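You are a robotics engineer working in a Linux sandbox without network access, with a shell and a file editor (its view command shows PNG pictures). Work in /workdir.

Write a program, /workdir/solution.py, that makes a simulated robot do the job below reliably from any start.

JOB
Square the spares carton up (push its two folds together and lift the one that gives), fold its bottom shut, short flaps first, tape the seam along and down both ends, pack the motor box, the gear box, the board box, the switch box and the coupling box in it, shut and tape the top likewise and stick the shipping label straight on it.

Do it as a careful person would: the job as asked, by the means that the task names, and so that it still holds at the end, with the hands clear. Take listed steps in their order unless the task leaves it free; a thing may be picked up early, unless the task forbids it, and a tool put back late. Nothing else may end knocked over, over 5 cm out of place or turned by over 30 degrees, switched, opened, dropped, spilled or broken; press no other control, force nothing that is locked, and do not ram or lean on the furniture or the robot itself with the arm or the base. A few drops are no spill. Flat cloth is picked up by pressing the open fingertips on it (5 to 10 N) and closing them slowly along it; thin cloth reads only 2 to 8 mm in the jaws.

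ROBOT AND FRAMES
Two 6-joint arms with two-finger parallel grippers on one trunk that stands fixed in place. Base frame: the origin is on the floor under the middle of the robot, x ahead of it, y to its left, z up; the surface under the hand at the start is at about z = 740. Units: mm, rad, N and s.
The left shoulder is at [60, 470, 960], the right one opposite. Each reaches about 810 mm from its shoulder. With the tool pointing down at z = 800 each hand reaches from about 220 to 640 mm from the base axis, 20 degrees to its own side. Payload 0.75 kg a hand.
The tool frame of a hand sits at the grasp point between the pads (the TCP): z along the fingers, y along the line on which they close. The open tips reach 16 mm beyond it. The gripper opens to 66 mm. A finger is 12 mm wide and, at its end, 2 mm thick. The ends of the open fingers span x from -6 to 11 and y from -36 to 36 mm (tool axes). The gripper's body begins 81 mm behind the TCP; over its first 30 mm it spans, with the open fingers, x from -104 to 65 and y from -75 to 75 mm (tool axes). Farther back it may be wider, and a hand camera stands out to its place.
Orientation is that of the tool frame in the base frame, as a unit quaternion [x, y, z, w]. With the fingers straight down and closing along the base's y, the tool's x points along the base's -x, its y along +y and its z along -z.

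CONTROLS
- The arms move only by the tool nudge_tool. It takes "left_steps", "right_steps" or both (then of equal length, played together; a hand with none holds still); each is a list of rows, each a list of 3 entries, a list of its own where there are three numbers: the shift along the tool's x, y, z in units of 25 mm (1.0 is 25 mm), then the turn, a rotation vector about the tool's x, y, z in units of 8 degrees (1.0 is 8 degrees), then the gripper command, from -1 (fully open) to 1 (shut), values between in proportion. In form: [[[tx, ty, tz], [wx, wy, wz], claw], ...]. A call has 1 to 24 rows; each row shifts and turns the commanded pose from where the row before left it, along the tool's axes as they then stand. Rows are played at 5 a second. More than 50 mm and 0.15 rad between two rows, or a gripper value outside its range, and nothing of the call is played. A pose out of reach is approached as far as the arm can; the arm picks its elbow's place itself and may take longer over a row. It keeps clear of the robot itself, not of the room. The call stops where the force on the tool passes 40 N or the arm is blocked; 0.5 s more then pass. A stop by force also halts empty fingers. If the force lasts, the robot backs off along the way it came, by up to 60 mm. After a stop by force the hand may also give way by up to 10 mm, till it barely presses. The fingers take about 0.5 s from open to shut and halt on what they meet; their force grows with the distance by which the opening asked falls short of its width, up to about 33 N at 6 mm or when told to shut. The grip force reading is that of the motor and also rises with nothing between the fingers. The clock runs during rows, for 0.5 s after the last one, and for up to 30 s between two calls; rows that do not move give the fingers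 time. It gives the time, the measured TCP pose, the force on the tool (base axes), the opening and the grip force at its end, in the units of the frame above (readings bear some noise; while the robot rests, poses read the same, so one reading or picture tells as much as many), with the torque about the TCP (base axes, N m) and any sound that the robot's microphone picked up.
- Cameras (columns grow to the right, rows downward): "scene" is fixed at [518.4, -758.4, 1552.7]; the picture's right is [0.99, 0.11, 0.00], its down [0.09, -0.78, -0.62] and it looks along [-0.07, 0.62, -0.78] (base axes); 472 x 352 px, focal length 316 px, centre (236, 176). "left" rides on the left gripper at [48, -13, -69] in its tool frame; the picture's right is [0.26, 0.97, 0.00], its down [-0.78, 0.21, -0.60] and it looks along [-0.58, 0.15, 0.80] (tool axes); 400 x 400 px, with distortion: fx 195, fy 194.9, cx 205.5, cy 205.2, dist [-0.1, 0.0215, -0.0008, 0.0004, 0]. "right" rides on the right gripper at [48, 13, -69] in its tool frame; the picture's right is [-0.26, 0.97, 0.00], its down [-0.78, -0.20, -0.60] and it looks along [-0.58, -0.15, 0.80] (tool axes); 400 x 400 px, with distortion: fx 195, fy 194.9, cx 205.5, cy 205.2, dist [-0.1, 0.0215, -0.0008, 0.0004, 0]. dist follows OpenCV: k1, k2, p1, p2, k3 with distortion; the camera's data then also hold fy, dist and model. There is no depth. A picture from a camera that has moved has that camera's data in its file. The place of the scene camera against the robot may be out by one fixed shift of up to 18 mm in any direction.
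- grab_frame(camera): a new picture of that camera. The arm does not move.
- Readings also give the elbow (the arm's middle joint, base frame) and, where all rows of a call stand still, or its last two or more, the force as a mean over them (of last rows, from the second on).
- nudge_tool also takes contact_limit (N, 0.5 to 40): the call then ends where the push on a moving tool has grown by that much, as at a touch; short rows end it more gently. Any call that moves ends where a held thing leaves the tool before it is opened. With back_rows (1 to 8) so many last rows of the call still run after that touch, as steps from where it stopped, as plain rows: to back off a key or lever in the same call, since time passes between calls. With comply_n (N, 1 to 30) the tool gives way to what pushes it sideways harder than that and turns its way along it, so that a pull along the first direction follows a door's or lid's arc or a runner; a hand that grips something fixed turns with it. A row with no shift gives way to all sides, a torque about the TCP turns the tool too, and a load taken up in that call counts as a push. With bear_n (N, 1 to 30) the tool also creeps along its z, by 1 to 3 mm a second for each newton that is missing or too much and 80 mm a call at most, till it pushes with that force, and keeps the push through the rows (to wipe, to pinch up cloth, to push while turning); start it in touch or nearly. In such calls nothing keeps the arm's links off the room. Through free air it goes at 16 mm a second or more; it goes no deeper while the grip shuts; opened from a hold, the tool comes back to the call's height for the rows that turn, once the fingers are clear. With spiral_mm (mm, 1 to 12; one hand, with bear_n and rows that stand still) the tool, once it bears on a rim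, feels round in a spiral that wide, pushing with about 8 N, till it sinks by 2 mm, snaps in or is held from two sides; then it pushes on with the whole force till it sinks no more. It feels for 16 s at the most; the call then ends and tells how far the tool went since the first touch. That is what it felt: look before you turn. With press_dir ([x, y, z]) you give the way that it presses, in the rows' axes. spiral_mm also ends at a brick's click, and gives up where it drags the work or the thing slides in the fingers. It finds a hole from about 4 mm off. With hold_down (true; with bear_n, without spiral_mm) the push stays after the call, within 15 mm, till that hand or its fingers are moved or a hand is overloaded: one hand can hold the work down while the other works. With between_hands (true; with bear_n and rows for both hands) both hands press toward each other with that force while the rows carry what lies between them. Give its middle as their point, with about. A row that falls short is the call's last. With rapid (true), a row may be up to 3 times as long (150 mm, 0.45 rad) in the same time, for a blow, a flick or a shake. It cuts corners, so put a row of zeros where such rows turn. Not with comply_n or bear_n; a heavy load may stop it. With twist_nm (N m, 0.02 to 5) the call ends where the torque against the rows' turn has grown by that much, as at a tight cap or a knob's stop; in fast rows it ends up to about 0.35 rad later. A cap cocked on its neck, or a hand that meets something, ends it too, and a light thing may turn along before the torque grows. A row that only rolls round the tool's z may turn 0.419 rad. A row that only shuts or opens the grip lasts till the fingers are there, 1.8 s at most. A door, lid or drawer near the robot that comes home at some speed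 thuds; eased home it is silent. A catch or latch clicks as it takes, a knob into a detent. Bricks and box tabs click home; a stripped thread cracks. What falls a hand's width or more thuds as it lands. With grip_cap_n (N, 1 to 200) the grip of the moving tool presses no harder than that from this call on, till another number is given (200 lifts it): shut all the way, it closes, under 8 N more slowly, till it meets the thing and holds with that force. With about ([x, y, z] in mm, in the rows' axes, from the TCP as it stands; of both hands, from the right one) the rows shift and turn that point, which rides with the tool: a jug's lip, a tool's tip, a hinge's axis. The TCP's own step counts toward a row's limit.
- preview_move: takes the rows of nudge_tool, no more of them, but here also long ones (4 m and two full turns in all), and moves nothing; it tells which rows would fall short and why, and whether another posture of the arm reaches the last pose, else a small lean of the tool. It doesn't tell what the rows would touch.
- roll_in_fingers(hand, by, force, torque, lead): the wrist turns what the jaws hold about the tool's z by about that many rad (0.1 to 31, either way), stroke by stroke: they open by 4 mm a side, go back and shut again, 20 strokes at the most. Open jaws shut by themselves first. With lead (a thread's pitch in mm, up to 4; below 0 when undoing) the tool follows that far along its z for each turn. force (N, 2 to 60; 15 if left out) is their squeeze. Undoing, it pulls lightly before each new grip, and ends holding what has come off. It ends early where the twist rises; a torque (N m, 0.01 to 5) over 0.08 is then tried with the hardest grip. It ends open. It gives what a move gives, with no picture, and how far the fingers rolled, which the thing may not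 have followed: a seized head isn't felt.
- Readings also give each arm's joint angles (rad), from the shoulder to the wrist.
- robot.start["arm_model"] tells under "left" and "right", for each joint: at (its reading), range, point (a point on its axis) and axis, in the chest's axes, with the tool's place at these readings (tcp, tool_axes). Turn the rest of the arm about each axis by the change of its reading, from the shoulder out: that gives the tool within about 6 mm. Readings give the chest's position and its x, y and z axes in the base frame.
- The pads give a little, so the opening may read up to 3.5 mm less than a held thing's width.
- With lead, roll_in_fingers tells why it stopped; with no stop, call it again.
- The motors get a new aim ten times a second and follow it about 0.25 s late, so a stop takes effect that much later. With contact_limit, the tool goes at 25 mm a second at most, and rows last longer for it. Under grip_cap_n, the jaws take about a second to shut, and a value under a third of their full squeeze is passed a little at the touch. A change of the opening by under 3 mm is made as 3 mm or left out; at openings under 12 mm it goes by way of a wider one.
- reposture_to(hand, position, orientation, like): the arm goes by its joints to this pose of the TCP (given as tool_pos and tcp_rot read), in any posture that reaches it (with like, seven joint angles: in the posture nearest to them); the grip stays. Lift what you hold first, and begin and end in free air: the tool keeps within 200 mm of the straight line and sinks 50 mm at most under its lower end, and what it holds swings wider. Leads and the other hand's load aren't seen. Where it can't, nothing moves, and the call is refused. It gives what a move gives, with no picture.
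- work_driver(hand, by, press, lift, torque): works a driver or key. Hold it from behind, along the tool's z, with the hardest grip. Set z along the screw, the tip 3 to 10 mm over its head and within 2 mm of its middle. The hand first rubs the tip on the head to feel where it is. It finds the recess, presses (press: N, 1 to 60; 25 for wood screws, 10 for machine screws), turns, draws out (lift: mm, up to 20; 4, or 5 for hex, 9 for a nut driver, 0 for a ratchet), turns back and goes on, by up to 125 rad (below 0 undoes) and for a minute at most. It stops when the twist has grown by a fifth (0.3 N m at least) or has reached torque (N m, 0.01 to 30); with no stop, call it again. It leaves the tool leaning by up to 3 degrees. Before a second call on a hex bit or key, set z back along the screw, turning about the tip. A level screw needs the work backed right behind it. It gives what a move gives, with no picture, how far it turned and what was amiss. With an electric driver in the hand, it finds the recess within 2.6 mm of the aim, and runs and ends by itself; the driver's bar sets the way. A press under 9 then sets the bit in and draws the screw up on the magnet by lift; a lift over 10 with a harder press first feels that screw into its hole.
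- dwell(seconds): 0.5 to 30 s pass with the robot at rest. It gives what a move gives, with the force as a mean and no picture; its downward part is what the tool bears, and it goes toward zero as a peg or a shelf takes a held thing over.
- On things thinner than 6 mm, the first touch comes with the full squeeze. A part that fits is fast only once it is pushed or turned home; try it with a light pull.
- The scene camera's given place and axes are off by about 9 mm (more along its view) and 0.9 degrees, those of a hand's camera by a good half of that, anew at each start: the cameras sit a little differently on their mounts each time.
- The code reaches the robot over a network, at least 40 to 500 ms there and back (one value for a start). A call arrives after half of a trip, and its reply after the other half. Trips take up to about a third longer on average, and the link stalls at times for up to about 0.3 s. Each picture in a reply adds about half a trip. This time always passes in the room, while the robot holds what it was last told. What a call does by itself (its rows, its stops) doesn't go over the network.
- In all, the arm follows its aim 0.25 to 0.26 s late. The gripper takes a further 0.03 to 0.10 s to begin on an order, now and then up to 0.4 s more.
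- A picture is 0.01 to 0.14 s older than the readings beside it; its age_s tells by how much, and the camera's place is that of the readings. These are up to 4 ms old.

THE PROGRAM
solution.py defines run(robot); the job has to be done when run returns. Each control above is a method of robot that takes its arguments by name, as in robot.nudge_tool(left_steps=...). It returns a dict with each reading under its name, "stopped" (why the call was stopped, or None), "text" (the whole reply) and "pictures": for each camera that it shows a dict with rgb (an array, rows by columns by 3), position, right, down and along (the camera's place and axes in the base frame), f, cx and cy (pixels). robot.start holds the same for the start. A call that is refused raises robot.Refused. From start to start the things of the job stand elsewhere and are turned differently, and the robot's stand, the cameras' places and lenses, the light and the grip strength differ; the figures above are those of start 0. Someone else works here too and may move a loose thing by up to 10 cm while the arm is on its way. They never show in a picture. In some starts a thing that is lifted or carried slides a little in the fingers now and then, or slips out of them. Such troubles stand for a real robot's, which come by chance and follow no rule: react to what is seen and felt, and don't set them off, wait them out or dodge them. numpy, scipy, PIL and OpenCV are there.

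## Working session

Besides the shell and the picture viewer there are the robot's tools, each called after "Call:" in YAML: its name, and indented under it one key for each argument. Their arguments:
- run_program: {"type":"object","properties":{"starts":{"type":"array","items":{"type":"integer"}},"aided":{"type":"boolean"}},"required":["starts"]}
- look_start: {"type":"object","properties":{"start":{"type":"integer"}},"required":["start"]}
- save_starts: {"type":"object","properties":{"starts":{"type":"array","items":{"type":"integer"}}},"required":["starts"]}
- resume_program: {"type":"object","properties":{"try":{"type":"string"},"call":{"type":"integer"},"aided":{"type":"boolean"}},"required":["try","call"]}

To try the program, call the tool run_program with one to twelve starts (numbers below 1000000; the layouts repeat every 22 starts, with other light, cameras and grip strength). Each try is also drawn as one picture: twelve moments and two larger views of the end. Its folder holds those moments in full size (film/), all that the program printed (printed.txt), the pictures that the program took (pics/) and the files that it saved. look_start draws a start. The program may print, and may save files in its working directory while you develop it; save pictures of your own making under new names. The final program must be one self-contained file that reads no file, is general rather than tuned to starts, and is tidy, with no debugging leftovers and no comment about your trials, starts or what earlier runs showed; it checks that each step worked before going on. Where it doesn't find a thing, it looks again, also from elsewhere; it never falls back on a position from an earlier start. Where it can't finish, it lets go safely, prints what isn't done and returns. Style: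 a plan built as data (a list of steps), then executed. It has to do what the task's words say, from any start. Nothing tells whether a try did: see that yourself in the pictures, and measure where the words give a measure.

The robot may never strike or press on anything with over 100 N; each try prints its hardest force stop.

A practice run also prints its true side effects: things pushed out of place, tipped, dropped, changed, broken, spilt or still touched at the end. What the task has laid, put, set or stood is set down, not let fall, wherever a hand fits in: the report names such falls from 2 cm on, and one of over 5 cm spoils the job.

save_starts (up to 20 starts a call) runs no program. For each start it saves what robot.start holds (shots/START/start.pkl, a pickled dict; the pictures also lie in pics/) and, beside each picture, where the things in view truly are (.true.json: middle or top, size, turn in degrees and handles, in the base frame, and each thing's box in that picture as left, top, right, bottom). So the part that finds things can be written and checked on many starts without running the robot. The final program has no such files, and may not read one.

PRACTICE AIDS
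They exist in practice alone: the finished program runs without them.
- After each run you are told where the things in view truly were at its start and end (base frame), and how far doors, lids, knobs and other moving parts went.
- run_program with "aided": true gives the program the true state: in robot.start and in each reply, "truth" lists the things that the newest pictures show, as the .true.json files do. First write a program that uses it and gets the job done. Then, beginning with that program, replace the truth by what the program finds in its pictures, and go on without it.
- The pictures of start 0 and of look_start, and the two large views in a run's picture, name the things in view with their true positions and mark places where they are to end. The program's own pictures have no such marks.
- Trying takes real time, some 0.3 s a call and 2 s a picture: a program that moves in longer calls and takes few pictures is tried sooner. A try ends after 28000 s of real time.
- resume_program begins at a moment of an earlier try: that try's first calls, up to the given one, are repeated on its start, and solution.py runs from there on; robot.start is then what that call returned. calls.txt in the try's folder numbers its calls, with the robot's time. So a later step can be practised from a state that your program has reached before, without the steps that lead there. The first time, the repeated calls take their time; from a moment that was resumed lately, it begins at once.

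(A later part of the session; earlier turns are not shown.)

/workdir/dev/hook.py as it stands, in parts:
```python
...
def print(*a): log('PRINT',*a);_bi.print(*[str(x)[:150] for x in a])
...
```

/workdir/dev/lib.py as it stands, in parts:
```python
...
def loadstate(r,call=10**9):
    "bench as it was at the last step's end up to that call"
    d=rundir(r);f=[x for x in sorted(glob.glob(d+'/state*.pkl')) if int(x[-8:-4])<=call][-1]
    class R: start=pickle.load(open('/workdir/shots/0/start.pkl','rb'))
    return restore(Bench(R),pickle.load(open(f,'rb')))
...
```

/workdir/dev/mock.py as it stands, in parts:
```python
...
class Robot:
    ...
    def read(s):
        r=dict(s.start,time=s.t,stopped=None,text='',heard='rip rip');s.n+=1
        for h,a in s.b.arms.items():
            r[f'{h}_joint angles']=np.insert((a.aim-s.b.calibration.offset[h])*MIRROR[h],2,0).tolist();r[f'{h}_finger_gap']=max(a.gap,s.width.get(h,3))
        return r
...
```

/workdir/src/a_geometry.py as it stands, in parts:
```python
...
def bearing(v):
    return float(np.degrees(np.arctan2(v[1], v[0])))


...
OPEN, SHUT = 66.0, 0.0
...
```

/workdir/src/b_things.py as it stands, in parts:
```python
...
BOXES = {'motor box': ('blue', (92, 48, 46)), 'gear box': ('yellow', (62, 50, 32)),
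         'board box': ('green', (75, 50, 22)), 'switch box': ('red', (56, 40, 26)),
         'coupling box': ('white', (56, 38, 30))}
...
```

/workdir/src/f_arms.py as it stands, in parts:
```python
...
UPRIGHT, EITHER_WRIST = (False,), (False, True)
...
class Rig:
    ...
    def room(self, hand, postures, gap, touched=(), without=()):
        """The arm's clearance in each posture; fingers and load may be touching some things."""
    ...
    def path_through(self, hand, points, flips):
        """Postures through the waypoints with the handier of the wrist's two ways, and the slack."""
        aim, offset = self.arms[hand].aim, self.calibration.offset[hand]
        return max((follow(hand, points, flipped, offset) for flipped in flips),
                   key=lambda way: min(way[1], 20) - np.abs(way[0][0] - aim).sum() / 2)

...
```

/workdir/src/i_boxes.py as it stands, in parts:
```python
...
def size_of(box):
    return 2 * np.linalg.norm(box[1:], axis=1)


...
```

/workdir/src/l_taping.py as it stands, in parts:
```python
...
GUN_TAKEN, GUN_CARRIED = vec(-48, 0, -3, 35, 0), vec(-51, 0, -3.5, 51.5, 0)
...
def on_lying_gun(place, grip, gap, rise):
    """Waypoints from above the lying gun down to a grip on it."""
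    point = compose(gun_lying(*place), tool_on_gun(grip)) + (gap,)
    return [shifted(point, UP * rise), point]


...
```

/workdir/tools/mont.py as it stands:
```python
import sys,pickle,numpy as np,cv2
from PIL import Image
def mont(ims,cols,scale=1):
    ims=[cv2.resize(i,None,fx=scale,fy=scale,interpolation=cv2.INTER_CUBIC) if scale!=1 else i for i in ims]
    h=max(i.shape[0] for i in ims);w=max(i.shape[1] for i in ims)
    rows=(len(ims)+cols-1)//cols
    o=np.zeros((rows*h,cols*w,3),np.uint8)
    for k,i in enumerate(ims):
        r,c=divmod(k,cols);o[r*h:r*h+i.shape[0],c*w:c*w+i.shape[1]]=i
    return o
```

View /workdir/v/b.png

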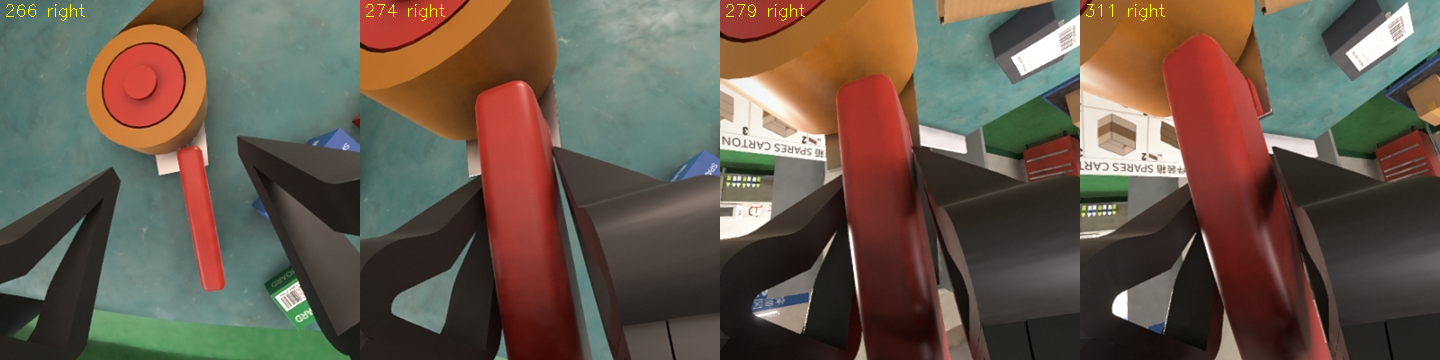

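```bash
cd /workdir && cat src/i_boxes.py; grep -h "boxes " runs/105_start14/log.txt | tail -1 | cut -c1-400
```

```text
# ------------------------------------------------------------ steps: boxes

# The widest side to grip and the cants to try, from the safest kind of grip to the riskiest.
GRIP_STYLES = ((53, (0,)), (53, (10, -10)), (58, (0,)), (63, (0,)))


def loosened(width):
    """The opening that lets a box go; a change by under 3 mm from it to OPEN would be left out."""
    return OPEN if width > 53 else min(width + 13, OPEN - 4)


def size_of(box):
    return 2 * np.linalg.norm(box[1:], axis=1)


def frame_of(box):
    return box[0], box[1:].T * 2 / size_of(box)


def moved(box, shift):
    return np.vstack([box[0] + shift, box[1:]])


def box_grips(size, widest):
    """Tool poses in a box's frame, with the width they grip: upright ones first."""
    leans = (0, 12, -12, 24, -24, 34, -34, 44, -44, 54, -54)
    for lean, side, sign in itertools.product(leans, (1, 0), (1, -1)):
        if size[side] < widest:
            jaws = np.eye(3)[side] * sign
            axes = axes_zy(cross(UP, jaws) * sin(lean) - UP * cos(lean), jaws)
            height = max(size[2] - 20, 5.5 + TIP * cos(lean) + 6 * abs(sin(lean)))
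            yield (UP * (height - size[2] / 2), axes), size[side]


def onto(box, grip, gap, rise, cant=0.0):
    """Waypoints from above a box down to a grip on it; cant tips the jaws' line."""
    position, level = compose(frame_of(box), grip)
    axes = spin(cross(level[:, 1], UP) * np.radians(cant)) @ level
    position = position + UP * abs(cant) * 0.35 - level[:, 1] * (level[:, 1] @ axes[:, 2]) * TIP
    return [(position + UP * rise, axes, gap), (position, axes, gap)]


def grip_ease(bench, hand, name, way):
    return bench.ease(hand, way, bench.ground(), ('arm', name), UPRIGHT)


@dataclass
class Carry:
    """How a box is to be gripped, and where it is to be set down from how high."""
    grip: tuple
    width: float
    cant: float
    place: np.ndarray
    rise: float


def plan_carry(bench, hand, name, places, styles=GRIP_STYLES, rise=60.0, leeway=6.0,
               touched=('table',)):
    """The easiest grip with which the box can go to the first of the places, or None."""
    box, without = bench.things[name][0], ('arm', name)
    for widest, cants in styles:
        grips = [(grip, width, cant) for grip, width in box_grips(size_of(box), widest)
                 for cant in cants
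                 if grip_ease(bench, hand, name, onto(box, grip, OPEN, 70, cant)) > 4]
        for (grip, width, cant), place in itertools.product(grips, places):
            above, down = onto(place, grip, loosened(width), rise)
            sway = cross(down[1][:, 1], UP) * 9
            way = [above, down, shifted(down, sway), shifted(down, -sway)]
            if bench.ease(hand, way, touched, without, UPRIGHT) > leeway:
                return Carry(grip, width, cant, place, rise)
    return None


def search_box(bench, name):
    """Look for a box that is not where it was, from ever more places."""
    last, views = bench.things[name][0][0], []
    for offset in (0, -170, 170, -400, 400, -650):
        target = vec(np.clip(last[0], 380, 560), np.clip(last[1] + offset, -950, 350), TABLE)
        views += [bench.peek(target), bench.look('scene')]
        if bench.see_box(name, views, 130) or bench.see_box(name, views, 900):
            return
    raise Failed(f'the {name} is not to be seen')


def line_up(bench, hand, name, carry, leeway):
    """Look at the box from just above it; gives the waypoints down to it if it has stayed."""
    box = bench.things[name][0]
    if not bench.see_box(name, [bench.look(hand)], 60):
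        search_box(bench, name)
        raise Failed(f'the {name} was not where it had been')
    seen = bench.things[name][0]
    seen[1:3] *= np.sign(seen[1] @ box[1])
    way = onto(seen, carry.grip, OPEN, 62, carry.cant)
    if np.abs(corners(seen) - corners(box)).max() > leeway or grip_ease(bench, hand, name, way) < 1:
        raise Failed(f'the {name} has been moved')
    return way


def take_box(bench, hand, name, carry):
    """Line the hand up with the box, make sure that it lies still, grip it and lift it."""
    arm, way = bench.arms[hand], onto(bench.things[name][0], carry.grip, OPEN, 70, carry.cant)
    bench.make_way(hand, way)
    bench.enter(hand, way, UPRIGHT)
    bench.move(hand, line_up(bench, hand, name, carry, 22)[:1], 9)
    down = line_up(bench, hand, name, carry, 7)[1]
    bench.move(hand, [shifted(down, UP * 42)], 9)
    bench.settle(hand)
    bench.move(hand, [down], 8)
    if norm(bench.lag(hand)) > 8:
        raise Failed(f'the fingers did not get round the {name}')
    bench.grip(hand, SHUT)
    if abs(bench.gap(hand) + 1 - carry.width) > 4.5:
        raise Failed(f'the fingers did not close on the {name}')
    size = size_of(bench.things[name][0])
    middle, axes = invert(carry.grip)
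    ends = np.linspace(-1, 1, 3)[:, None] * axes[:, 0] * (size[0] - size[1]) / 2
    arm.hold(np.insert(middle + ends, 3, np.hypot(*size[1:]) / 2 + 2, axis=1))
    bench.shift(hand, UP * 75, 15)


def check_held(bench, hand, name, carry):
    if abs(bench.gap(hand) + 1 - carry.width) > 5:
        raise Slipped(f'the {name} is gone from the fingers')


def bring_box(bench, hand, name, carry):
    way = onto(carry.place, carry.grip, SHUT, carry.rise)
    bench.make_way(hand, way)
    bench.enter(hand, way, UPRIGHT)
    bench.settle(hand)
    check_held(bench, hand, name, carry)


def set_box_down(bench, hand, name, carry):
    above, down = onto(carry.place, carry.grip, SHUT, carry.rise)
    bench.move(hand, [shifted(down, UP * 16)], 16)
    check_held(bench, hand, name, carry)
    bench.move(hand, [shifted(down, UP * -2.5)], 5)
    bench.grip(hand, loosened(carry.width))
    bench.arms[hand].hold(NOTHING)
    bench.shift(hand, UP * 30, 10)
    bench.shift(hand, UP * (carry.rise - 28), 25)


def carry_box(bench, hand, name, carry, stages=(bring_box, set_box_down)):
    """Take a box through the stages. If it falls, find it again; if a stage fails, put it back."""
    take_box(bench, hand, name, carry)
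    origin, bench.things[name] = bench.things[name][0], []
    try:
        for stage in stages:
            stage(bench, hand, name, carry)
        bench.things[name] = [carry.place]
    except Slipped:
        bench.things[name] = [box_block(size_of(origin), *bench.pose(hand)[0][:2], 0)]
        back_off(bench)
        search_box(bench, name)
        raise
    except Failed:
        try:
            if len(bench.arms[hand].held):
                bench.shift(hand, UP * max(0, carry.place[0, 2] + carry.rise - bench.pose(hand)[0][2]))
                for stage in (bring_box, set_box_down):
                    stage(bench, hand, name, replace(carry, place=origin, rise=70.0))
        finally:
            bench.things[name] = [origin]
        raise


def drag_tracks(bench, name, hands):
    """Tracks for a box, each as its gain, a half edge, a shift and whether it pushes the carton."""
    box, obstacles = bench.things[name][0], bench.loose([name, *bench.ground()]) + [PLATFORM]

    def worth(place):
        within_reach = any(grip_ease(bench, hand, name, onto(place, grip, OPEN, 70)) > 8
                           for hand in hands for grip, _ in box_grips(size_of(place), OPEN - 3))
        return (200 * within_reach + min(room_between([place], obstacles), 50)
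                - min(norm(place[0] - SHOULDER[hand]) for hand in hands) / 2)

    least, at_first = min(room_between([box], obstacles), 10) - 5, worth(box)
    for edge, skew, length in itertools.product([*box[1:3], *-box[1:3]], (0, 20, -20),
                                                (60, 100, 140)):
        shift = yawed(skew) @ unit(edge) * length
        track = [moved(box, shift * share) for share in (0.2, 0.4, 0.6, 0.8, 1)]
        if room_between(track, obstacles) > least and cell_value(bench.depth, track[-1][0])[0] > 55:
            push = np.mean([room_between([place], bench.things['carton']) < 12 for place in track])
            gain = worth(track[-1]) - at_first - abs(skew) / 4 - length * (0.2 + 2 * push)
            yield gain, edge, shift, push > 0


def hooking_ways(hand, box, edge, shift, beyond):
    """Ways for the shut fingers to reach over a box, or onto it, and to drag it along."""
    start = box[0] + box[3] - UP * 12 - edge - unit(edge) * beyond
    end = start + shift + unit(edge) * max(beyond - 8, 0)
    for lean, aside, roll in itertools.product((0, 25, 38, 48), (0, 30, -30), (0, 180, 90, 270)):
        toward = bearing(start - SHOULDER[hand]) + aside
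        axes = axes_zy(heading(toward, 90 - lean), heading(toward + 90)) @ yawed(roll)
        yield [(point - axes[:, 2] * TIP, axes, SHUT)
               for point in (start + UP * 60, start, end, end - unit(edge) * 10 + UP * 60)]


def plan_drag(bench, name, hands):
    """The hand, its way, the box's shift and whether it pushes the carton, for the best drag."""
    drags = [(gain + beyond * 2, edge, shift, pushes, beyond)
             for gain, edge, shift, pushes in drag_tracks(bench, name, hands) if gain > 0
             for beyond in (22, 12, -18)]
    for _, edge, shift, pushes, beyond in sorted(drags, key=lambda drag: -drag[0]):
        for hand in hands:
            for way in hooking_ways(hand, bench.things[name][0], edge, shift, beyond):
                if bench.ease(hand, way, [name, *bench.ground()], flips=UPRIGHT) > 4:
                    return hand, way, shift, pushes
    raise Failed(f'the {name} is out of reach')


def drag_box(bench, name, hands):
    """Drag a box that no grip reaches to a handier place; it may have to push the flat carton."""
    search_box(bench, name)
    hand, way, shift, pushes = plan_drag(bench, name, hands)
    bench.make_way(hand, way)
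    bench.enter(hand, way, UPRIGHT)
    bench.settle(hand)
    bench.move(hand, way[1:], 8)
    bench.things[name] = [moved(bench.things[name][0], shift)]
    search_box(bench, name)
    if pushes:
        see_lying(bench, doubt=(25, 25, 10, 2))


def free_spots(bench, name, room):
    """Bare cells, 15 mm apart, where a box has room."""
    free = (bench.depth > 55) & (smooth(bench.clear.astype(np.float32), 60) > 0.9)
    free &= ~cells_near(bench.loose([name]), room) & ~cells_near(bench.things['gun'], 88)
    return GRID[::3, ::3][free[::3, ::3]]


def parking_places(bench, name):
    """Places beyond the tape gun, nearest to the right arm first."""
    size, shoulder = size_of(bench.things[name][0]), SHOULDER['right'][:2]
    spots = [spot for spot in free_spots(bench, name, 62) if spot[1] < bench.gun[1]]
    spots.sort(key=lambda spot: norm(spot - shoulder))
    return [box_block(size, *spot, bearing(spot - shoulder) + more)
            for spot in spots[:40] for more in (0, 180, 90, 270)]


def relay_places(bench, name):
    """Places between the arms, from which the right hand can take the box on."""
    size = size_of(bench.things[name][0])
    spots = sorted(free_spots(bench, name, 68), key=lambda spot: norm(spot - (300, 0)))
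    return [box_block(size, *spot, bearing(spot - SHOULDER['right'][:2]) + more)
            for spot in spots[:30] for more in (0, 180)]


def parked(bench, name):
    return bench.things[name][0][0][1] < bench.gun[1] - 40


def plan_parking(bench, names):
    """A hand, one of the boxes and how to carry it on its way to be parked; or None."""
    for style, hand, name in itertools.product(GRIP_STYLES, HANDS[::-1], names):
        places = (parking_places if hand == 'right' else relay_places)(bench, name)
        carry = plan_carry(bench, hand, name, places, [style])
        if carry:
            return hand, name, carry
    return None


def park_boxes(bench):
    """Move the boxes beyond the tape gun, by way of the left hand or a drag if need be."""
    for _ in range(3 * len(BOXES)):
        names = sorted((name for name in BOXES if not parked(bench, name)),
                       key=lambda name: norm(bench.things[name][0][0] - SHOULDER['right']))
        if not names:
            return
        plan = plan_parking(bench, names)
        if not plan:
            drag_box(bench, names[0], HANDS[::-1])
            continue
        carry_box(bench, *plan)
        if plan[0] == 'left':
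            bench.rest('left')
    raise Failed('the boxes do not get parked')
   boxes board box [363, -840, 751] y129.0 t0; coupling box [361, -961, 755] y31.0 t0; gear box [482, -992, 756] y-51.0 t0; motor box [467, -828, 763] y138.0 t0; switch box [542, -918, 753] y137.0 t0
```

```bash
cd /workdir && for s in 18 16 10; do echo "=== s$s"; grep "^==\|PRINT\|DRAG\|boxes \|STOP" runs/105_start$s/log.txt | cut -c1-250 | head -22; done
```

```text
=== s18
== calibrate the arms and cameras () call 0 t0
== find the things on the table () call 33 t48
== clear the boxes off the work place () call 45 t66
PRINT trouble in "clear the boxes off the work place": the gear box has been moved
PRINT trouble in "clear the boxes off the work place": the gear box has been moved
PRINT trouble in "clear the boxes off the work place": the gear box has been moved
PRINT trouble in "clear the boxes off the work place": the gear box has been moved
PRINT trouble in "clear the boxes off the work place": the gear box has been moved
PRINT trouble in "clear the boxes off the work place": the gear box has been moved
PRINT trouble in "clear the boxes off the work place": the gear box has been moved
PRINT trouble in "clear the boxes off the work place": the gear box has been moved
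PRINT trouble in "clear the boxes off the work place": the gear box has been moved
PRINT trouble in "clear the boxes off the work place": the gear box has been moved
PRINT trouble in "clear the boxes off the work place": the gear box has been moved
PRINT trouble in "clear the boxes off the work place": the gear box has been moved
   boxes board box [590, -49, 751] y86.0 t0; coupling box [491, 114, 755] y95.0 t0; gear box [386, 91, 756] y23.0 t0; motor box [366, -852, 763] y128.0 t0; switch box [661, -188, 753] y53.0 t0
PRINT not done: clear the boxes off the work place; choose a site for the open tube; square the carton and stand it up; spread the long flaps; fold the bottom shut; take the tape gun; tape the bottom; put the tape gun back; check the tape; choose a s
=== s16
== calibrate the arms and cameras () call 0 t0
== find the things on the table () call 33 t51
== clear the boxes off the work place () call 45 t68
PRINT trouble in "clear the boxes off the work place": the coupling box has been moved
PRINT trouble in "clear the boxes off the work place": the coupling box has been moved
   DRAG coupling box left [638.8  13.8 755. ] [-68.8 -72.6   0. ] True
   DRAG coupling box right [627.1 -28.6 755. ] [-82.4 113.2   0. ] False
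PRINT trouble in "clear the boxes off the work place": the coupling box has been moved
PRINT trouble in "clear the boxes off the work place": the coupling box has been moved
PRINT trouble in "clear the boxes off the work place": the coupling box has been moved
PRINT trouble in "clear the boxes off the work place": the coupling box has been moved
PRINT trouble in "clear the boxes off the work place": the boxes do not get parked
PRINT trouble in "clear the boxes off the work place": the boxes do not get parked
PRINT trouble in "clear the boxes off the work place": the boxes do not get parked
PRINT trouble in "clear the boxes off the work place": the boxes do not get parked
PRINT trouble in "clear the boxes off the work place": the coupling box has been moved
PRINT trouble in "clear the boxes off the work place": the coupling box has been moved
   boxes coupling box [415, 17, 755] y53.0 t0
PRINT not done: clear the boxes off the work place; choose a site for the open tube; square the carton and stand it up; spread the long flaps; fold the bottom shut; take the tape gun; tape the bottom; put the tape gun back; check the tape; choose a s
=== s10
== calibrate the arms and cameras () call 0 t0
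== find the things on the table () call 33 t62
== clear the boxes off the work place () call 45 t84
PRINT trouble in "clear the boxes off the work place": the coupling box was not where it had been
PRINT trouble in "clear the boxes off the work place": the coupling box was not where it had been
PRINT trouble in "clear the boxes off the work place": the coupling box was not where it had been
PRINT trouble in "clear the boxes off the work place": the coupling box was not where it had been
PRINT trouble in "clear the boxes off the work place": the coupling box was not where it had been
PRINT trouble in "clear the boxes off the work place": the coupling box was not where it had been
PRINT trouble in "clear the boxes off the work place": the coupling box was not where it had been
   boxes board box [529, -878, 751] y139.0 t0; coupling box [406, -979, 755] y124.0 t0; gear box [423, -874, 756] y132.0 t0; motor box [318, -889, 763] y121.0 t0; switch box [318, -1009, 753] y115.0 t0
== choose a site for the open tube (False,) call 241 t515
== square the carton and stand it up () call 241 t515
== spread the long flaps () call 270 t601
== fold the bottom shut () call 291 t641
== fold the bottom shut () call 314 t693
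== fold the bottom shut () call 323 t706
== fold the bottom shut () call 338 t735
== take the tape gun () call 349 t752
== tape the bottom () call 359 t773
== tape the bottom () call 369 t796
== tape the bottom () call 402 t854
```

```bash
cd /workdir && cat dev/lib.py | head -60; sed -n '/^def hand_balls/,/^def arm_balls/p' src/a_geometry.py; grep -n "FINGER_BALLS\|FOREARM_BALLS" src/a_geometry.py; sed -n '/^def find_box/,$p' src/e_survey.py
```

```text
"loads src/*.py into one namespace for offline tests"
import glob,sys,json,os,pickle,time
sys.path[:0]=['/workdir/tools']
for _f in sorted(glob.glob('/workdir/src/*.py')): exec(compile(open(_f).read(),_f,'exec'),globals())
from PIL import Image
from mont import mont
np.set_printoptions(precision=1,suppress=True,linewidth=200)
def loadpic(path):
    path=path.replace('.png','').replace('.json','');d=json.load(open(path+'.json'));d['rgb']=np.array(Image.open(path+'.png').convert('RGB'));return d
def oldview(path,cam):
    p=loadpic(path);return View({**p['read'],'pictures':{cam:p}},cam)
def save(ims,cols,name='a'): Image.fromarray(mont([np.clip(i if i.ndim==3 else np.dstack([i]*3),0,255).astype(np.uint8) for i in ims],cols)).save(f'/workdir/v/{name}.png')
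def show(view,pieces=(),s=1,col=(255,0,255),im=None):
    if im is None:
        im=view.rgb*(1-.35*(view.hidden>0))[...,None];im=cv2.resize(np.clip(im,0,255).astype(np.uint8),None,fx=s,fy=s,interpolation=cv2.INTER_CUBIC)
    for p in pieces: cv2.polylines(im,[cv2.convexHull(np.rint(((view.project(p)+.5)*s-.5)*16).astype(np.int32))],True,col,1,cv2.LINE_AA,4)
    return im
def chart(b,extra=(),s=2):
    "top view of a bench: robot at the bottom"
    im=np.dstack([b.clear*60,(b.depth>0)*70+b.clear*60,b.clear*90]).astype(np.uint8);im=cv2.resize(im,None,fx=s,fy=s,interpolation=cv2.INTER_NEAREST)
    px=lambda c:((c[:,:2]-GRID[0,0])/CELL*s)[:,::-1].astype(np.int32)
    for B,col in((b.loose(),(255,255,0)),(list(extra),(255,0,255))):
        for c in (corners(B) if B else []): cv2.polylines(im,[cv2.convexHull(px(c))],True,col,1)
    for h in HANDS: cv2.circle(im,tuple(map(int,px(SHOULDER[h][None])[0])),int(585/CELL*s),(255,255,255),1)
    return im[::-1,::-1][:,40*s:]
def rundir(r): return sorted(glob.glob(f'/workdir/runs/{r}*'))[-1] if not os.path.isdir(f'/workdir/runs/{r}') else f'/workdir/runs/{r}'
def restore(b,state):
    st=dict(state);b.truth=st.pop('truth',None)
    b.calibration.__dict__.update(st.pop('calibration'))
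    for h,a in st.pop('arms').items(): b.arms[h].__dict__.update(a)
    c=st.pop('carton');b.carton=c and Carton(**c);b.__dict__.update(st);return b
def loadstate(r,call=10**9):
    "bench as it was at the last step's end up to that call"
    d=rundir(r);f=[x for x in sorted(glob.glob(d+'/state*.pkl')) if int(x[-8:-4])<=call][-1]
    class R: start=pickle.load(open('/workdir/shots/0/start.pkl','rb'))
    return restore(Bench(R),pickle.load(open(f,'rb')))
def runviews(r,b,lo=0,hi=10**9):
    out=[];rd={}
    for n,x in readings(r).items():
        rd={**rd,**x}
        for cam,p in rd['pictures'].items():
            if lo<=n<=hi:
                v=b.calibration.place(View({**rd,'pictures':{cam:{**p,'rgb':cv2.imdecode(p['rgb'],1)}}},cam));v.n=n;out.append(v)
    return out
def readings(r):
    f=rundir(r)+'/readings.pkl';return pickle.load(open(f,'rb')) if os.path.exists(f) else {}
def hand_balls(hand, gap):
    """The gripper as balls in its tool frame; the first FINGER_BALLS are the fingers."""
    balls = []
    for z, side in itertools.product((13, 4, -6, -18, -32, -46, -62), (-1, 1)):
        share = min(1, (TIP - z) / 64)
        radius = 1 + 10 * share
        spread = (6 + 22 * share if z > -55 else 19) - radius
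        balls += [(x + 1, side * (gap / 2 + 6 * share + radius), z, radius + 1)
                  for x in (-spread, 0, spread)]
    balls += [(x, y, -91, 15) for x in (-7, 7) for y in np.linspace(-63, 63, 7)]
    balls += [(-8, 0, -122, 28), (-8, 0, -150, 28), (0, 0, -180, 26), (0, 0, -200, 28),
              (-45, 0, -115, 20), (-62, 0, -110, 21), (-82, 0, -107, 27),
              (30, CAMERA[hand][1], -84, 9), (49, CAMERA[hand][1], -75, 14)]
    return np.array(balls, float)


FINGER_BALLS = 42
FOREARM_BALLS = np.array([(0.12, 36), (0.25, 38), (0.38, 30), (0.5, 26), (0.62, 26), (0.75, 30),
                          (0.88, 36), (1, 40)])
UPPER_ARM_BALLS = np.array([(0.15, 36), (0.3, 36), (0.45, 36), (0.6, 36), (0.75, 36), (0.9, 40)])


def arm_balls(hand, q, on_tool):
252:    """The gripper as balls in its tool frame; the first FINGER_BALLS are the fingers."""
267:FINGER_BALLS = 42
268:FOREARM_BALLS = np.array([(0.12, 36), (0.25, 38), (0.38, 30), (0.5, 26), (0.62, 26), (0.75, 30),
277:    for start, end, balls in ((wrist, elbow, FOREARM_BALLS),
281:    radii = np.concatenate([on_tool[:, 3], FOREARM_BALLS[:, 1], UPPER_ARM_BALLS[:, 1]])
def find_box(name, views, allowed, any_way_up=False):
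    """A box's block, or None."""
    colour, size = BOXES[name]
    chart = top_view(views, colour, size[2] * 0.8)
    chart = smooth(chart * allowed, 40) - 0.7 * smooth(chart, 150)
    chart *= ramp(smooth(top_view(views, 'table', size[2] / 2), 25), 0.7, 0.1)
    chart *= ramp(smooth(top_view(views, 'table', 0), 200), 0, 0.35)
    sizes = [size] + any_way_up * [(size[0], size[2], size[1]), (size[1], size[2], size[0])]
    for _ in range(5):
        centre, strength = peak(chart)
        near = best_views(views, vec(*centre, TABLE + size[2]), 2)
        if strength < 0.12 or not near:
            return None
        sights, found = [box_sight(view, colour) for view in near], []
        for s in sizes:
            match = locate(lambda v: [corners(box_block(s, *v))], np.r_[centre, 0], (9, 9, 60),
                           sights)
            if match.good(0.55, 18) or match.good(0.4, 55):
                found.append((match.agreeing / match.total + 0.12 * (s == size),
                              box_block(s, *match.values)))
        if found:
            return max(found, key=lambda f: f[0])[1]
        chart[np.linalg.norm(GRID - centre, axis=2) < 45] = 0
    return None
```

```bash
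cd /workdir && cat src/c_vision.py
```

```text
# ------------------------------------------------------------------ vision

class View:
    """A picture freed of lens distortion, with its camera's pose and its colour measures."""

    def __init__(self, reply, camera, shrink=1):
        picture, self.camera = reply['pictures'][camera], camera
        self.joints = {hand: joints(reply, hand) for hand in HANDS}
        self.gaps = {hand: reply[f'{hand}_finger_gap'] for hand in HANDS}
        rgb = picture['rgb'].astype(np.float32)
        self.focal, self.middle = picture['f'], vec(picture['cx'], picture['cy']) - 0.5
        self.hidden = np.zeros(rgb.shape[:2], np.uint8)
        if picture.get('dist') is not None:
            lens = np.array([[self.focal, 0, self.middle[0]], [0, picture['fy'], self.middle[1]],
                             [0, 0, 1]])
            half = 240 // shrink
            self.focal, self.middle = self.focal / shrink, vec(half, half)
            ideal = np.array([[self.focal, 0, half], [0, self.focal, half], [0, 0, 1.0]])
            maps = cv2.initUndistortRectifyMap(lens, vec(*picture['dist']), None, ideal,
                                               (2 * half, 2 * half), cv2.CV_32FC1)
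            rgb = cv2.remap(cv2.blur(rgb, (2 * shrink - 1,) * 2), *maps, cv2.INTER_LINEAR)
            self.hidden = cv2.remap(self.hidden, *maps, cv2.INTER_LINEAR, borderValue=255)
        axes = np.column_stack([picture['right'], picture['down'], picture['along']])
        self.pose = vec(*picture['position']), Rotation.from_matrix(axes).as_matrix()
        self.rgb, self.border, self.colours = rgb, self.hidden.copy(), {}
        red, green, blue = np.moveaxis(cv2.GaussianBlur(rgb, (0, 0), 0.6) + 6, 2, 0)
        self.red, self.blue, self.light = np.log(red / green), np.log(blue / green), green

    def project(self, points):
        local = (points - self.pose[0]) @ self.pose[1]
        pixels = self.middle + self.focal * local[..., :2] / np.maximum(local[..., 2:], 1)
        return np.clip(pixels, -5000, 5000)

    def sample(self, image, pixels, outside=0.0):
        return map_coordinates(image, [pixels[..., 1], pixels[..., 0]], float, 1, cval=outside)

    def stencil(self, pieces):
        """The window that convex pieces, given by their corners, show in, and their mask in it."""
        pixels = self.project(np.vstack(pieces))
        size = self.hidden.shape[::-1]
        low = np.clip(pixels.min(0), 0, np.subtract(size, 1)).astype(int)
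        high = np.clip(pixels.max(0) + 2, low + 1, size).astype(int)
        mask = np.zeros((high - low)[::-1], np.uint8)
        pixels, first = np.rint((pixels - low) * 16).astype(np.int32), 0
        for piece in pieces:
            cv2.fillConvexPoly(mask, cv2.convexHull(pixels[first:first + len(piece)]), 1, shift=4)
            first += len(piece)
        return np.s_[low[1]:high[1], low[0]:high[0]], mask

    def draw(self, pieces):
        picture = np.zeros_like(self.hidden)
        window, mask = self.stencil(pieces)
        picture[window] = mask
        return picture

    def hide_balls(self, balls, margin):
        depths = (balls[:, :3] - self.pose[0]) @ self.pose[1][:, 2]
        for pixel, depth, radius in zip(self.project(balls[:, :3]), depths, balls[:, 3] + margin):
            if depth > radius:
                size = radius * np.hypot(self.focal, norm(pixel - self.middle)) / depth
                cv2.circle(self.hidden, (int(pixel[0]), int(pixel[1])), int(size + 1), 255, -1)

    def hide_pieces(self, pieces, margin):
        self.hidden |= 255 * cv2.dilate(self.draw(pieces), np.ones((2 * margin + 1,) * 2))

    def colour(self, name):
        """How much each pixel has the named colour, from 0 to 1."""
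        if name not in self.colours:
            self.colours[name] = self.measure(name)
        return self.colours[name]

    def measure(self, name):
        red, blue = self.red, self.blue
        if name == 'brown':
            return ramp(red - blue, 0.14, 0.3) * ramp(red, -0.02, 0.08) * ramp(blue, -0.04, -0.14)
        if name == 'card':
            return self.colour('brown') * ramp(red - blue, 1.0, 0.85)
        if name == 'tape':
            return ramp(red - blue, 0.75, 0.9) * ramp(red, 0.2, 0.3) * ramp(blue, -0.3, -0.4)
        if name == 'yellow':
            return ramp(blue, -0.15, -0.3) * ramp(red, -0.12, -0.04) * ramp(red + blue / 3, 0.07, 0)
        if name == 'red':
            return ramp(red, 0.16, 0.32) * ramp(red + 2 * blue, -0.05, 0.1)
        teal = (red < -0.18) & (np.abs(blue - 0.02) < 0.14) & (self.hidden == 0)
        tint, level = (np.median(blue[teal]), np.median(self.light[teal])) if teal.any() else (0, 150)
        if name == 'table':
            return ramp(red, -0.08, -0.17) * ramp(np.abs(blue - tint), 0.15, 0.08)
        if name == 'blue':
            return ramp(blue - tint, 0.08, 0.17) * ramp(blue - red, 0.2, 0.35)
        if name == 'green':
            return ramp(blue - tint, -0.07, -0.15) * ramp(red, -0.1, -0.2)
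        if name == 'dark':
            return ramp(self.light / level, 0.75, 0.55) * ramp(np.hypot(red, blue), 0.35, 0.25)
        plain = ramp(np.hypot(red, blue), 0.22, 0.12)
        if name == 'pale':
            return plain * ramp(self.light / level, 0.4, 0.55)
        return plain * ramp(self.light / level, 0.85, 1.1)


@dataclass
class Sight:
    """A view with the evidence, pixel by pixel, for a thing and for its surroundings."""
    view: View
    inside: np.ndarray
    outside: np.ndarray

    @classmethod
    def of(cls, view, colour):
        inside = view.colour(colour)
        return cls(view, inside, 1 - inside)

    def __post_init__(self):
        self.evidence = ((self.inside - self.outside) * (self.view.hidden == 0)).astype(np.float32)

    def cover(self, pieces):
        """Pixels of the thing that the pieces cover, less those of its surroundings."""
        window, mask = self.view.stencil(pieces)
        return float((self.evidence[window] * mask).sum())

    def outline(self, pieces):
        """Points on the silhouette, as weights of the pieces' corners, and their normals."""
        view, first, weights, normals = self.view, 0, [], []
        pixels = view.project(np.vstack(pieces))
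        for piece in pieces:
            flat = pixels[first:first + len(piece)].astype(np.float32)
            hull = cv2.convexHull(flat, returnPoints=False)[:, 0] + first
            first += len(piece)
            for i, j in zip(hull, np.roll(hull, -1)):
                edge = pixels[j] - pixels[i]
                count = int(min(norm(edge) / 3 + 0.5, 150))
                if count:
                    rows = np.zeros((count, len(pixels)))
                    rows[:, j] = (np.arange(count) + 0.5) / count
                    rows[:, i] = 1 - rows[:, j]
                    weights.append(rows)
                    normals.append(np.tile(unit([edge[1], -edge[0]]), (count, 1)))
        if not weights:
            return np.zeros((0, len(pixels))), np.zeros((0, 2))
        weights, normals = np.vstack(weights), np.vstack(normals)
        points = weights @ pixels
        free = view.sample(view.draw(pieces), points + 2 * normals, 1) < 0.1
        for step in (-3, 3):
            free &= view.sample(view.hidden, points + step * normals, 1) == 0
        return weights[free], normals[free]

    def trace(self, pieces, reach):
        """Outline points with the picture's edge within reach pixels, and the count of all."""
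        view = self.view
        weights, normals = self.outline(pieces)
        points = weights @ view.project(np.vstack(pieces))
        steps = np.arange(-reach - 3, reach + 3.1, 0.5)
        lines = points[:, None] + steps[:, None] * normals[:, None]
        seen = view.sample(view.hidden, lines, 1) == 0
        inside, outside = (uniform_filter1d(view.sample(image, lines) * seen, 5)
                           for image in (self.inside, self.outside))
        merit = np.minimum(inside[:, 2:-10], outside[:, 10:-2])
        merit = np.minimum(merit, 0.8) + 0.2 * (inside[:, 4:-8] + outside[:, 8:-4])
        best = (merit - 0.3 * np.abs(steps[6:-6]) / reach).argmax(1)
        found = merit[np.arange(len(best)), best] > 0.7
        points = (points + steps[6 + best][:, None] * normals)[found]
        weights, normals, total = weights[found], normals[found], len(found)
        lines = points[:, None] + np.arange(-3, 3.1, 0.5)[:, None] * normals[:, None]
        colours = np.stack([view.sample(view.rgb[..., c], lines) for c in range(3)], -1)
        colours -= 0.85 * colours.mean(-1, keepdims=True)
        inner, outer = colours[:, :2].mean(1), colours[:, -2:].mean(1)
        contrast = (inner - outer) / (((inner - outer) ** 2).sum(1, keepdims=True) + 1)
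        share = np.einsum('nsc,nc->ns', colours[:, 2:-2] - outer[:, None], contrast)
        offsets = np.clip(share, 0, 1).sum(1) * 0.5 - 2.25
        return weights, normals, (points * normals).sum(1) + offsets, total


@dataclass
class Match:
    """Fitted values, with their information matrix and the outline points that agree."""
    values: np.ndarray
    information: np.ndarray
    agreeing: int
    total: int

    def good(self, share, count):
        return self.agreeing >= max(count, share * self.total)


def search(shape, guess, spread, sights, rounds=12, crowd=48):
    """Values near guess at which shape(values) covers most of the thing and least else."""
    random = np.random.default_rng(0)
    mean, scatter = np.zeros(len(guess)), np.eye(len(guess))
    for _ in range(rounds):
        tries = random.multivariate_normal(mean, scatter, crowd)
        shapes = [shape(guess + z * spread) for z in tries]
        merit = [sum(sight.cover(pieces) for sight in sights) - 2 * z @ z
                 for pieces, z in zip(shapes, tries)]
        best = tries[np.argsort(merit)[-crowd // 6:]]
        scatter = 0.3 * scatter + 0.7 * (best - mean).T @ (best - mean) / len(best)
        mean = best.mean(0)
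    return guess + mean * spread


def fit(shape, guess, spread, sights, reaches=(8, 4, 3, 2)):
    """Move the silhouette of shape(values) onto the edges in the pictures."""
    guess, spread = vec(*guess), vec(*spread)
    z = np.zeros(len(guess))
    for reach in reaches:
        traces = [sight.trace(shape(guess + z * spread), reach) for sight in sights]

        def errors(at):
            points = np.vstack(shape(guess + at * spread))
            return np.concatenate([(weights @ sight.view.project(points) * normals).sum(1) - aims
                                   for sight, (weights, normals, aims, _) in zip(sights, traces)])

        for scale in (reach, reach / 2, reach / 4, reach / 5):
            error = errors(z)
            slope = np.column_stack([(errors(z + dz) - error) * 1e3
                                     for dz in np.eye(len(z)) / 1e3])
            trusted = slope.T / (1 + (error / scale) ** 2)
            z = z - np.linalg.solve(trusted @ slope + np.eye(len(z)), trusted @ error + z)
    return Match(guess + z * spread, trusted @ slope / np.outer(spread, spread),
                 int((np.abs(errors(z)) < 1.2).sum()), sum(trace[3] for trace in traces))


def locate(shape, guess, spread, sights):
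    rough = search(shape, vec(*guess), vec(*spread), sights)
    return fit(shape, rough, spread, sights)


def locate_in_any(shape, guess, spread, sights, share, count):
    """Values that fit all the sights or, where these disagree, one of them; else None."""
    for some in [sights] + [[sight] for sight in sights]:
        match = locate(shape, guess, spread, some)
        if match.good(share + 0.1 * (some is not sights), count):
            return match.values
    return None
```

```bash
cd /workdir && cat > /tmp/b1.py <<'E'
exec(open('/workdir/dev/lib.py').read())
b=loadstate('105_start14',263)
way=on_lying_gun(b.gun,GUN_TAKEN,OPEN,40)
path,slack=b.path_through('right',way,UPRIGHT)
for gap in (66,48):
  for n in b.things:
    if n in BOXES or n in('table','gun'):
        print(gap,n,b.room('right',path[-1:],gap,(),set(b.things)-{n}|{'arm'}),end='; ')
  print()
for run,name in (('105_start18','gear box'),('105_start16','coupling box'),('105_start10','coupling box')):
    b=loadstate(run,45 if run=='105_start10' else 10**9)
    print(run,b.things[name][0][0],bearing(b.things[name][0][1]),size_of(b.things[name][0]))
E
python /tmp/b1.py; grep -v "settle\|grip:" runs/105_start18/log.txt | sed -n 20,40p | cut -c1-150; grep -n "" runs/105_start10/log.txt | sed -n '/has been\|was not/,+3p' | head -24 | cut -c1-150; grep -n "" runs/105_start16/log.txt | grep -v "settle\|grip:\|set_box" | sed -n 36,90p | cut -c1-130
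```

```text
66 table [10.3]; 66 gun [5.]; 66 motor box [-2.3]; 66 gear box [161.5]; 66 board box [39.7]; 66 switch box [122.4]; 66 coupling box [148.7]; 
48 table [10.3]; 48 gun [5.]; 48 motor box [1.9]; 48 gear box [161.5]; 48 board box [39.7]; 48 switch box [130.6]; 48 coupling box [148.7]; 
105_start18 [385.9  89.3 756. ] 22.555521968940894 [62. 50. 32.]
105_start16 [419.6  15.9 755. ] 53.549087481442534 [56. 38. 30.]
105_start10 [482.6 -21.9 755. ] -29.12777935174829 [56. 38. 30.]
#66 t103 back_off:2834 | r lag(0,-1,2) r0 g65.5 F(0,0,0) est(1,2,-1) rd6
PRINT trouble in "clear the boxes off the work place": the gear box has been moved
#77 t131 take_box:1576 | r lag(-4,2,2) r1 g65.5 F(0,0,0) est(0,-1,-2) rd5
PRINT trouble in "clear the boxes off the work place": the gear box has been moved
#79 t134 back_off:2834 | r lag(-1,-2,-4) r1 g65.5 F(0,0,0) est(0,-1,0) rd5
PRINT trouble in "clear the boxes off the work place": the gear box has been moved
PRINT trouble in "clear the boxes off the work place": the gear box has been moved
#90 t164 back_off:2834 | r lag(-1,0,-1) r0 g65.5 F(0,0,0) est(1,1,1) rd5
PRINT trouble in "clear the boxes off the work place": the gear box has been moved
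#101 t192 take_box:1576 | r lag(-4,2,1) r0 g65.5 F(0,0,0) est(1,0,-1) rd5
PRINT trouble in "clear the boxes off the work place": the gear box has been moved
#103 t194 back_off:2834 | r lag(-2,-2,-3) r1 g65.5 F(0,0,0) est(0,1,0) rd5
PRINT trouble in "clear the boxes off the work place": the gear box has been moved
#114 t223 take_box:1576 | r lag(-4,4,4) r1 g65.5 F(0,0,0) est(2,1,-1) rd5
PRINT trouble in "clear the boxes off the work place": the gear box has been moved
#116 t225 back_off:2834 | r lag(1,0,1) r0 g65.5 F(0,0,0) est(-1,-1,-1) rd19
PRINT trouble in "clear the boxes off the work place": the gear box has been moved
PRINT trouble in "clear the boxes off the work place": the gear box has been moved
#127 t255 back_off:2834 | r lag(0,0,1) r0 g65.5 F(0,0,0) est(1,1,-1) rd8
PRINT trouble in "clear the boxes off the work place": the gear box has been moved
   cpu 4 site None
51:PRINT trouble in "clear the boxes off the work place": the coupling box was not where it had been
52:PRINT trouble in "clear the boxes off the work place": the coupling box was not where it had been
53:PRINT trouble in "clear the boxes off the work place": the coupling box was not where it had been
54:PRINT trouble in "clear the boxes off the work place": the coupling box was not where it had been
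55:PRINT trouble in "clear the boxes off the work place": the coupling box was not where it had been
56:#152 t328 take_box:1576 | l lag(2,1,0) r0 g65.9 F(0,0,0) est(-1,1,0) rd19
57:PRINT trouble in "clear the boxes off the work place": the coupling box was not where it had been
58:#163 t354 take_box:1576 | l lag(0,1,1) r0 g65.9 F(0,0,0) est(0,-1,-1) rd20
59:PRINT trouble in "clear the boxes off the work place": the coupling box was not where it had been
60:#174 t379 take_box:1576 | l lag(0,1,1) r1 g65.9 F(0,0,0) est(0,0,-1) rd20
61:#176 t382 take_box:1578 | l lag(0,0,1) r0 g65.9 F(0,0,0) est(-1,1,-1) rd17
62:#177 t384 take_box:1580 | l lag(-2,2,-4) r1 g65.9 F(0,0,0) est(-1,1,0) rd13
79:#153 t253 take_box:1580 | r lag(2,0,5) r0 g66.0 F(0,0,0) est(3,2,-2) rd17
81:#155 t256 take_box:1590 | r lag(-2,-1,-5) r1 g40.9 F(0,0,0) est(1,1,1) rd7
90:   DRAG coupling box left [638.8  13.8 755. ] [-68.8 -72.6   0. ] True
92:    snap 170:  [503, -168, 742] y-89.0 t0; backW 178; leftW 2
94:    snap 172:  [503, -168, 742] y-89.0 t0; backW 178; leftW 2
96:    snap 174:  [503, -168, 742] y-89.0 t0; backW 178; leftW 2
97:#175 t287 drag_box:1693 | l lag(-1,-1,0) r0 g0.0 F(0,0,0) est(3,-2,0) rd17
98:    snap 176:  [505, -170, 742] y-90.0 t0; backW 178; leftW 2
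99:#177 t290 drag_box:1693 | l lag(0,-1,0) r0 g0.0 F(0,0,0) est(0,0,1) rd20
100:    snap 178:  [505, -170, 742] y-90.0 t0; backW 178; leftW 2
101:  #182 see [ 507.2 -169.1   90.7    2. ] -> [ 508.8 -171.7   89.7    1.9] front [ 508.8 -171.7  742. ] | truth  [505, -170, 74
102:   DRAG coupling box right [627.1 -28.6 755. ] [-82.4 113.2   0. ] False
104:    snap 189:  [505, -170, 742] y-90.0 t0; backW 178; leftW 2
106:    snap 191:  [505, -170, 742] y-90.0 t0; backW 178; leftW 2
107:#192 t312 drag_box:1693 | r lag(-2,2,2) r1 g0.0 F(0,0,0) est(-1,-1,-1) rd14
108:    snap 193:  [505, -170, 742] y-90.0 t0; backW 178; leftW 2
109:#194 t315 drag_box:1693 | r lag(-2,1,0) r0 g0.0 F(0,0,0) est(-1,-1,0) rd18
110:    snap 195:  [505, -170, 742] y-90.0 t0; backW 178; leftW 2
111:#202 t326 take_box:1576 | l lag(0,1,0) r0 g65.8 F(0,0,0) est(2,-2,-1) rd17
112:PRINT trouble in "clear the boxes off the work place": the coupling box has been moved
113:PRINT trouble in "clear the boxes off the work place": the coupling box has been moved
114:#212 t350 take_box:1576 | l lag(0,1,0) r0 g65.8 F(0,0,0) est(1,-1,-1) rd16
115:PRINT trouble in "clear the boxes off the work place": the coupling box has been moved
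116:PRINT trouble in "clear the boxes off the work place": the coupling box has been moved
117:#222 t373 take_box:1576 | l lag(-1,-1,-1) r0 g65.8 F(0,0,0) est(1,0,0) rd15
118:#224 t375 take_box:1578 | l lag(1,1,2) r0 g65.8 F(0,0,0) est(1,-1,-1) rd8
122:#228 t380 take_box:1580 | l lag(0,1,1) r0 g65.8 F(0,0,0) est(0,0,-1) rd12
124:#230 t383 take_box:1590 | l lag(0,2,-2) r0 g36.3 F(0,0,0) est(0,0,1) rd18
132:#242 t406 take_box:1576 | l lag(-3,-2,2) r1 g66.0 F(0,0,0) est(0,1,-1) rd4
133:#244 t407 take_box:1578 | l lag(-4,-1,0) r1 g66.0 F(0,0,0) est(0,1,-1) rd5
136:#247 t411 take_box:1580 | l lag(0,2,-2) r1 g66.0 F(0,0,0) est(1,-1,-1) rd3
138:#249 t414 take_box:1590 | l lag(-1,0,-2) r1 g36.3 F(0,0,0) est(0,0,0) rd5
144:#260 t435 take_box:1576 | l lag(-2,-1,1) r0 g66.0 F(0,0,0) est(0,0,-1) rd4
145:#262 t437 take_box:1578 | l lag(-2,0,-1) r0 g66.0 F(0,0,0) est(1,-1,0) rd3
148:#265 t441 take_box:1580 | l lag(0,0,1) r0 g66.0 F(0,0,0) est(0,0,-1) rd4
150:#267 t444 take_box:1590 | l lag(0,-1,0) r0 g36.3 F(0,0,0) est(0,0,0) rd5
159:#280 t463 take_box:1576 | l lag(-4,-1,-2) r0 g66.0 F(0,0,0) est(1,0,0) rd7
160:#282 t465 take_box:1578 | l lag(-4,-1,0) r0 g66.0 F(0,0,0) est(1,0,-1) rd5
163:#285 t468 take_box:1580 | l lag(0,1,1) r0 g66.0 F(0,0,0) est(-1,1,-1) rd4
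165:#287 t472 take_box:1590 | l lag(0,1,0) r1 g36.3 F(0,0,0) est(1,-1,0) rd12
173:#299 t490 take_box:1576 | l lag(-2,-1,1) r0 g66.0 F(0,0,0) est(0,0,-1) rd4
174:#301 t492 take_box:1578 | l lag(-2,-1,1) r0 g66.0 F(0,0,0) est(0,0,-1) rd4
177:#304 t496 take_box:1580 | l lag(-2,2,-3) r0 g66.0 F(0,0,0) est(-1,1,0) rd8
179:#306 t499 take_box:1590 | l lag(-2,0,-3) r1 g36.3 F(0,0,0) est(-1,1,-1) rd6
188:#319 t518 take_box:1576 | l lag(-2,0,1) r0 g66.0 F(0,0,0) est(0,1,-1) rd4
189:#321 t520 take_box:1578 | l lag(-1,0,1) r0 g66.0 F(0,0,0) est(0,1,-1) rd5
193:#325 t525 take_box:1580 | l lag(0,1,2) r0 g66.0 F(0,0,0) est(-1,1,-2) rd4
195:#327 t528 take_box:1590 | l lag(0,-1,-1) r0 g36.3 F(0,0,0) est(1,-1,1) rd5
203:#339 t547 take_box:1576 | l lag(-1,1,0) r0 g66.0 F(0,0,0) est(0,0,0) rd5
204:#341 t548 take_box:1578 | l lag(-1,1,1) r0 g66.0 F(0,0,0) est(0,0,-1) rd4
208:#345 t553 take_box:1580 | l lag(1,1,1) r1 g66.0 F(0,0,0) est(-2,2,-2) rd3
210:#347 t556 take_box:1590 | l lag(1,1,-2) r0 g36.3 F(0,0,0) est(-1,1,-1) rd5
219:#360 t576 take_box:1576 | l lag(-3,1,0) r0 g66.0 F(0,0,0) est(0,1,-2) rd21
220:#362 t577 take_box:1578 | l lag(-2,1,0) r0 g66.0 F(0,0,0) est(0,1,-1) rd3
224:#366 t582 take_box:1580 | l lag(-1,1,-3) r1 g66.0 F(0,0,0) est(-1,1,-1) rd5
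```

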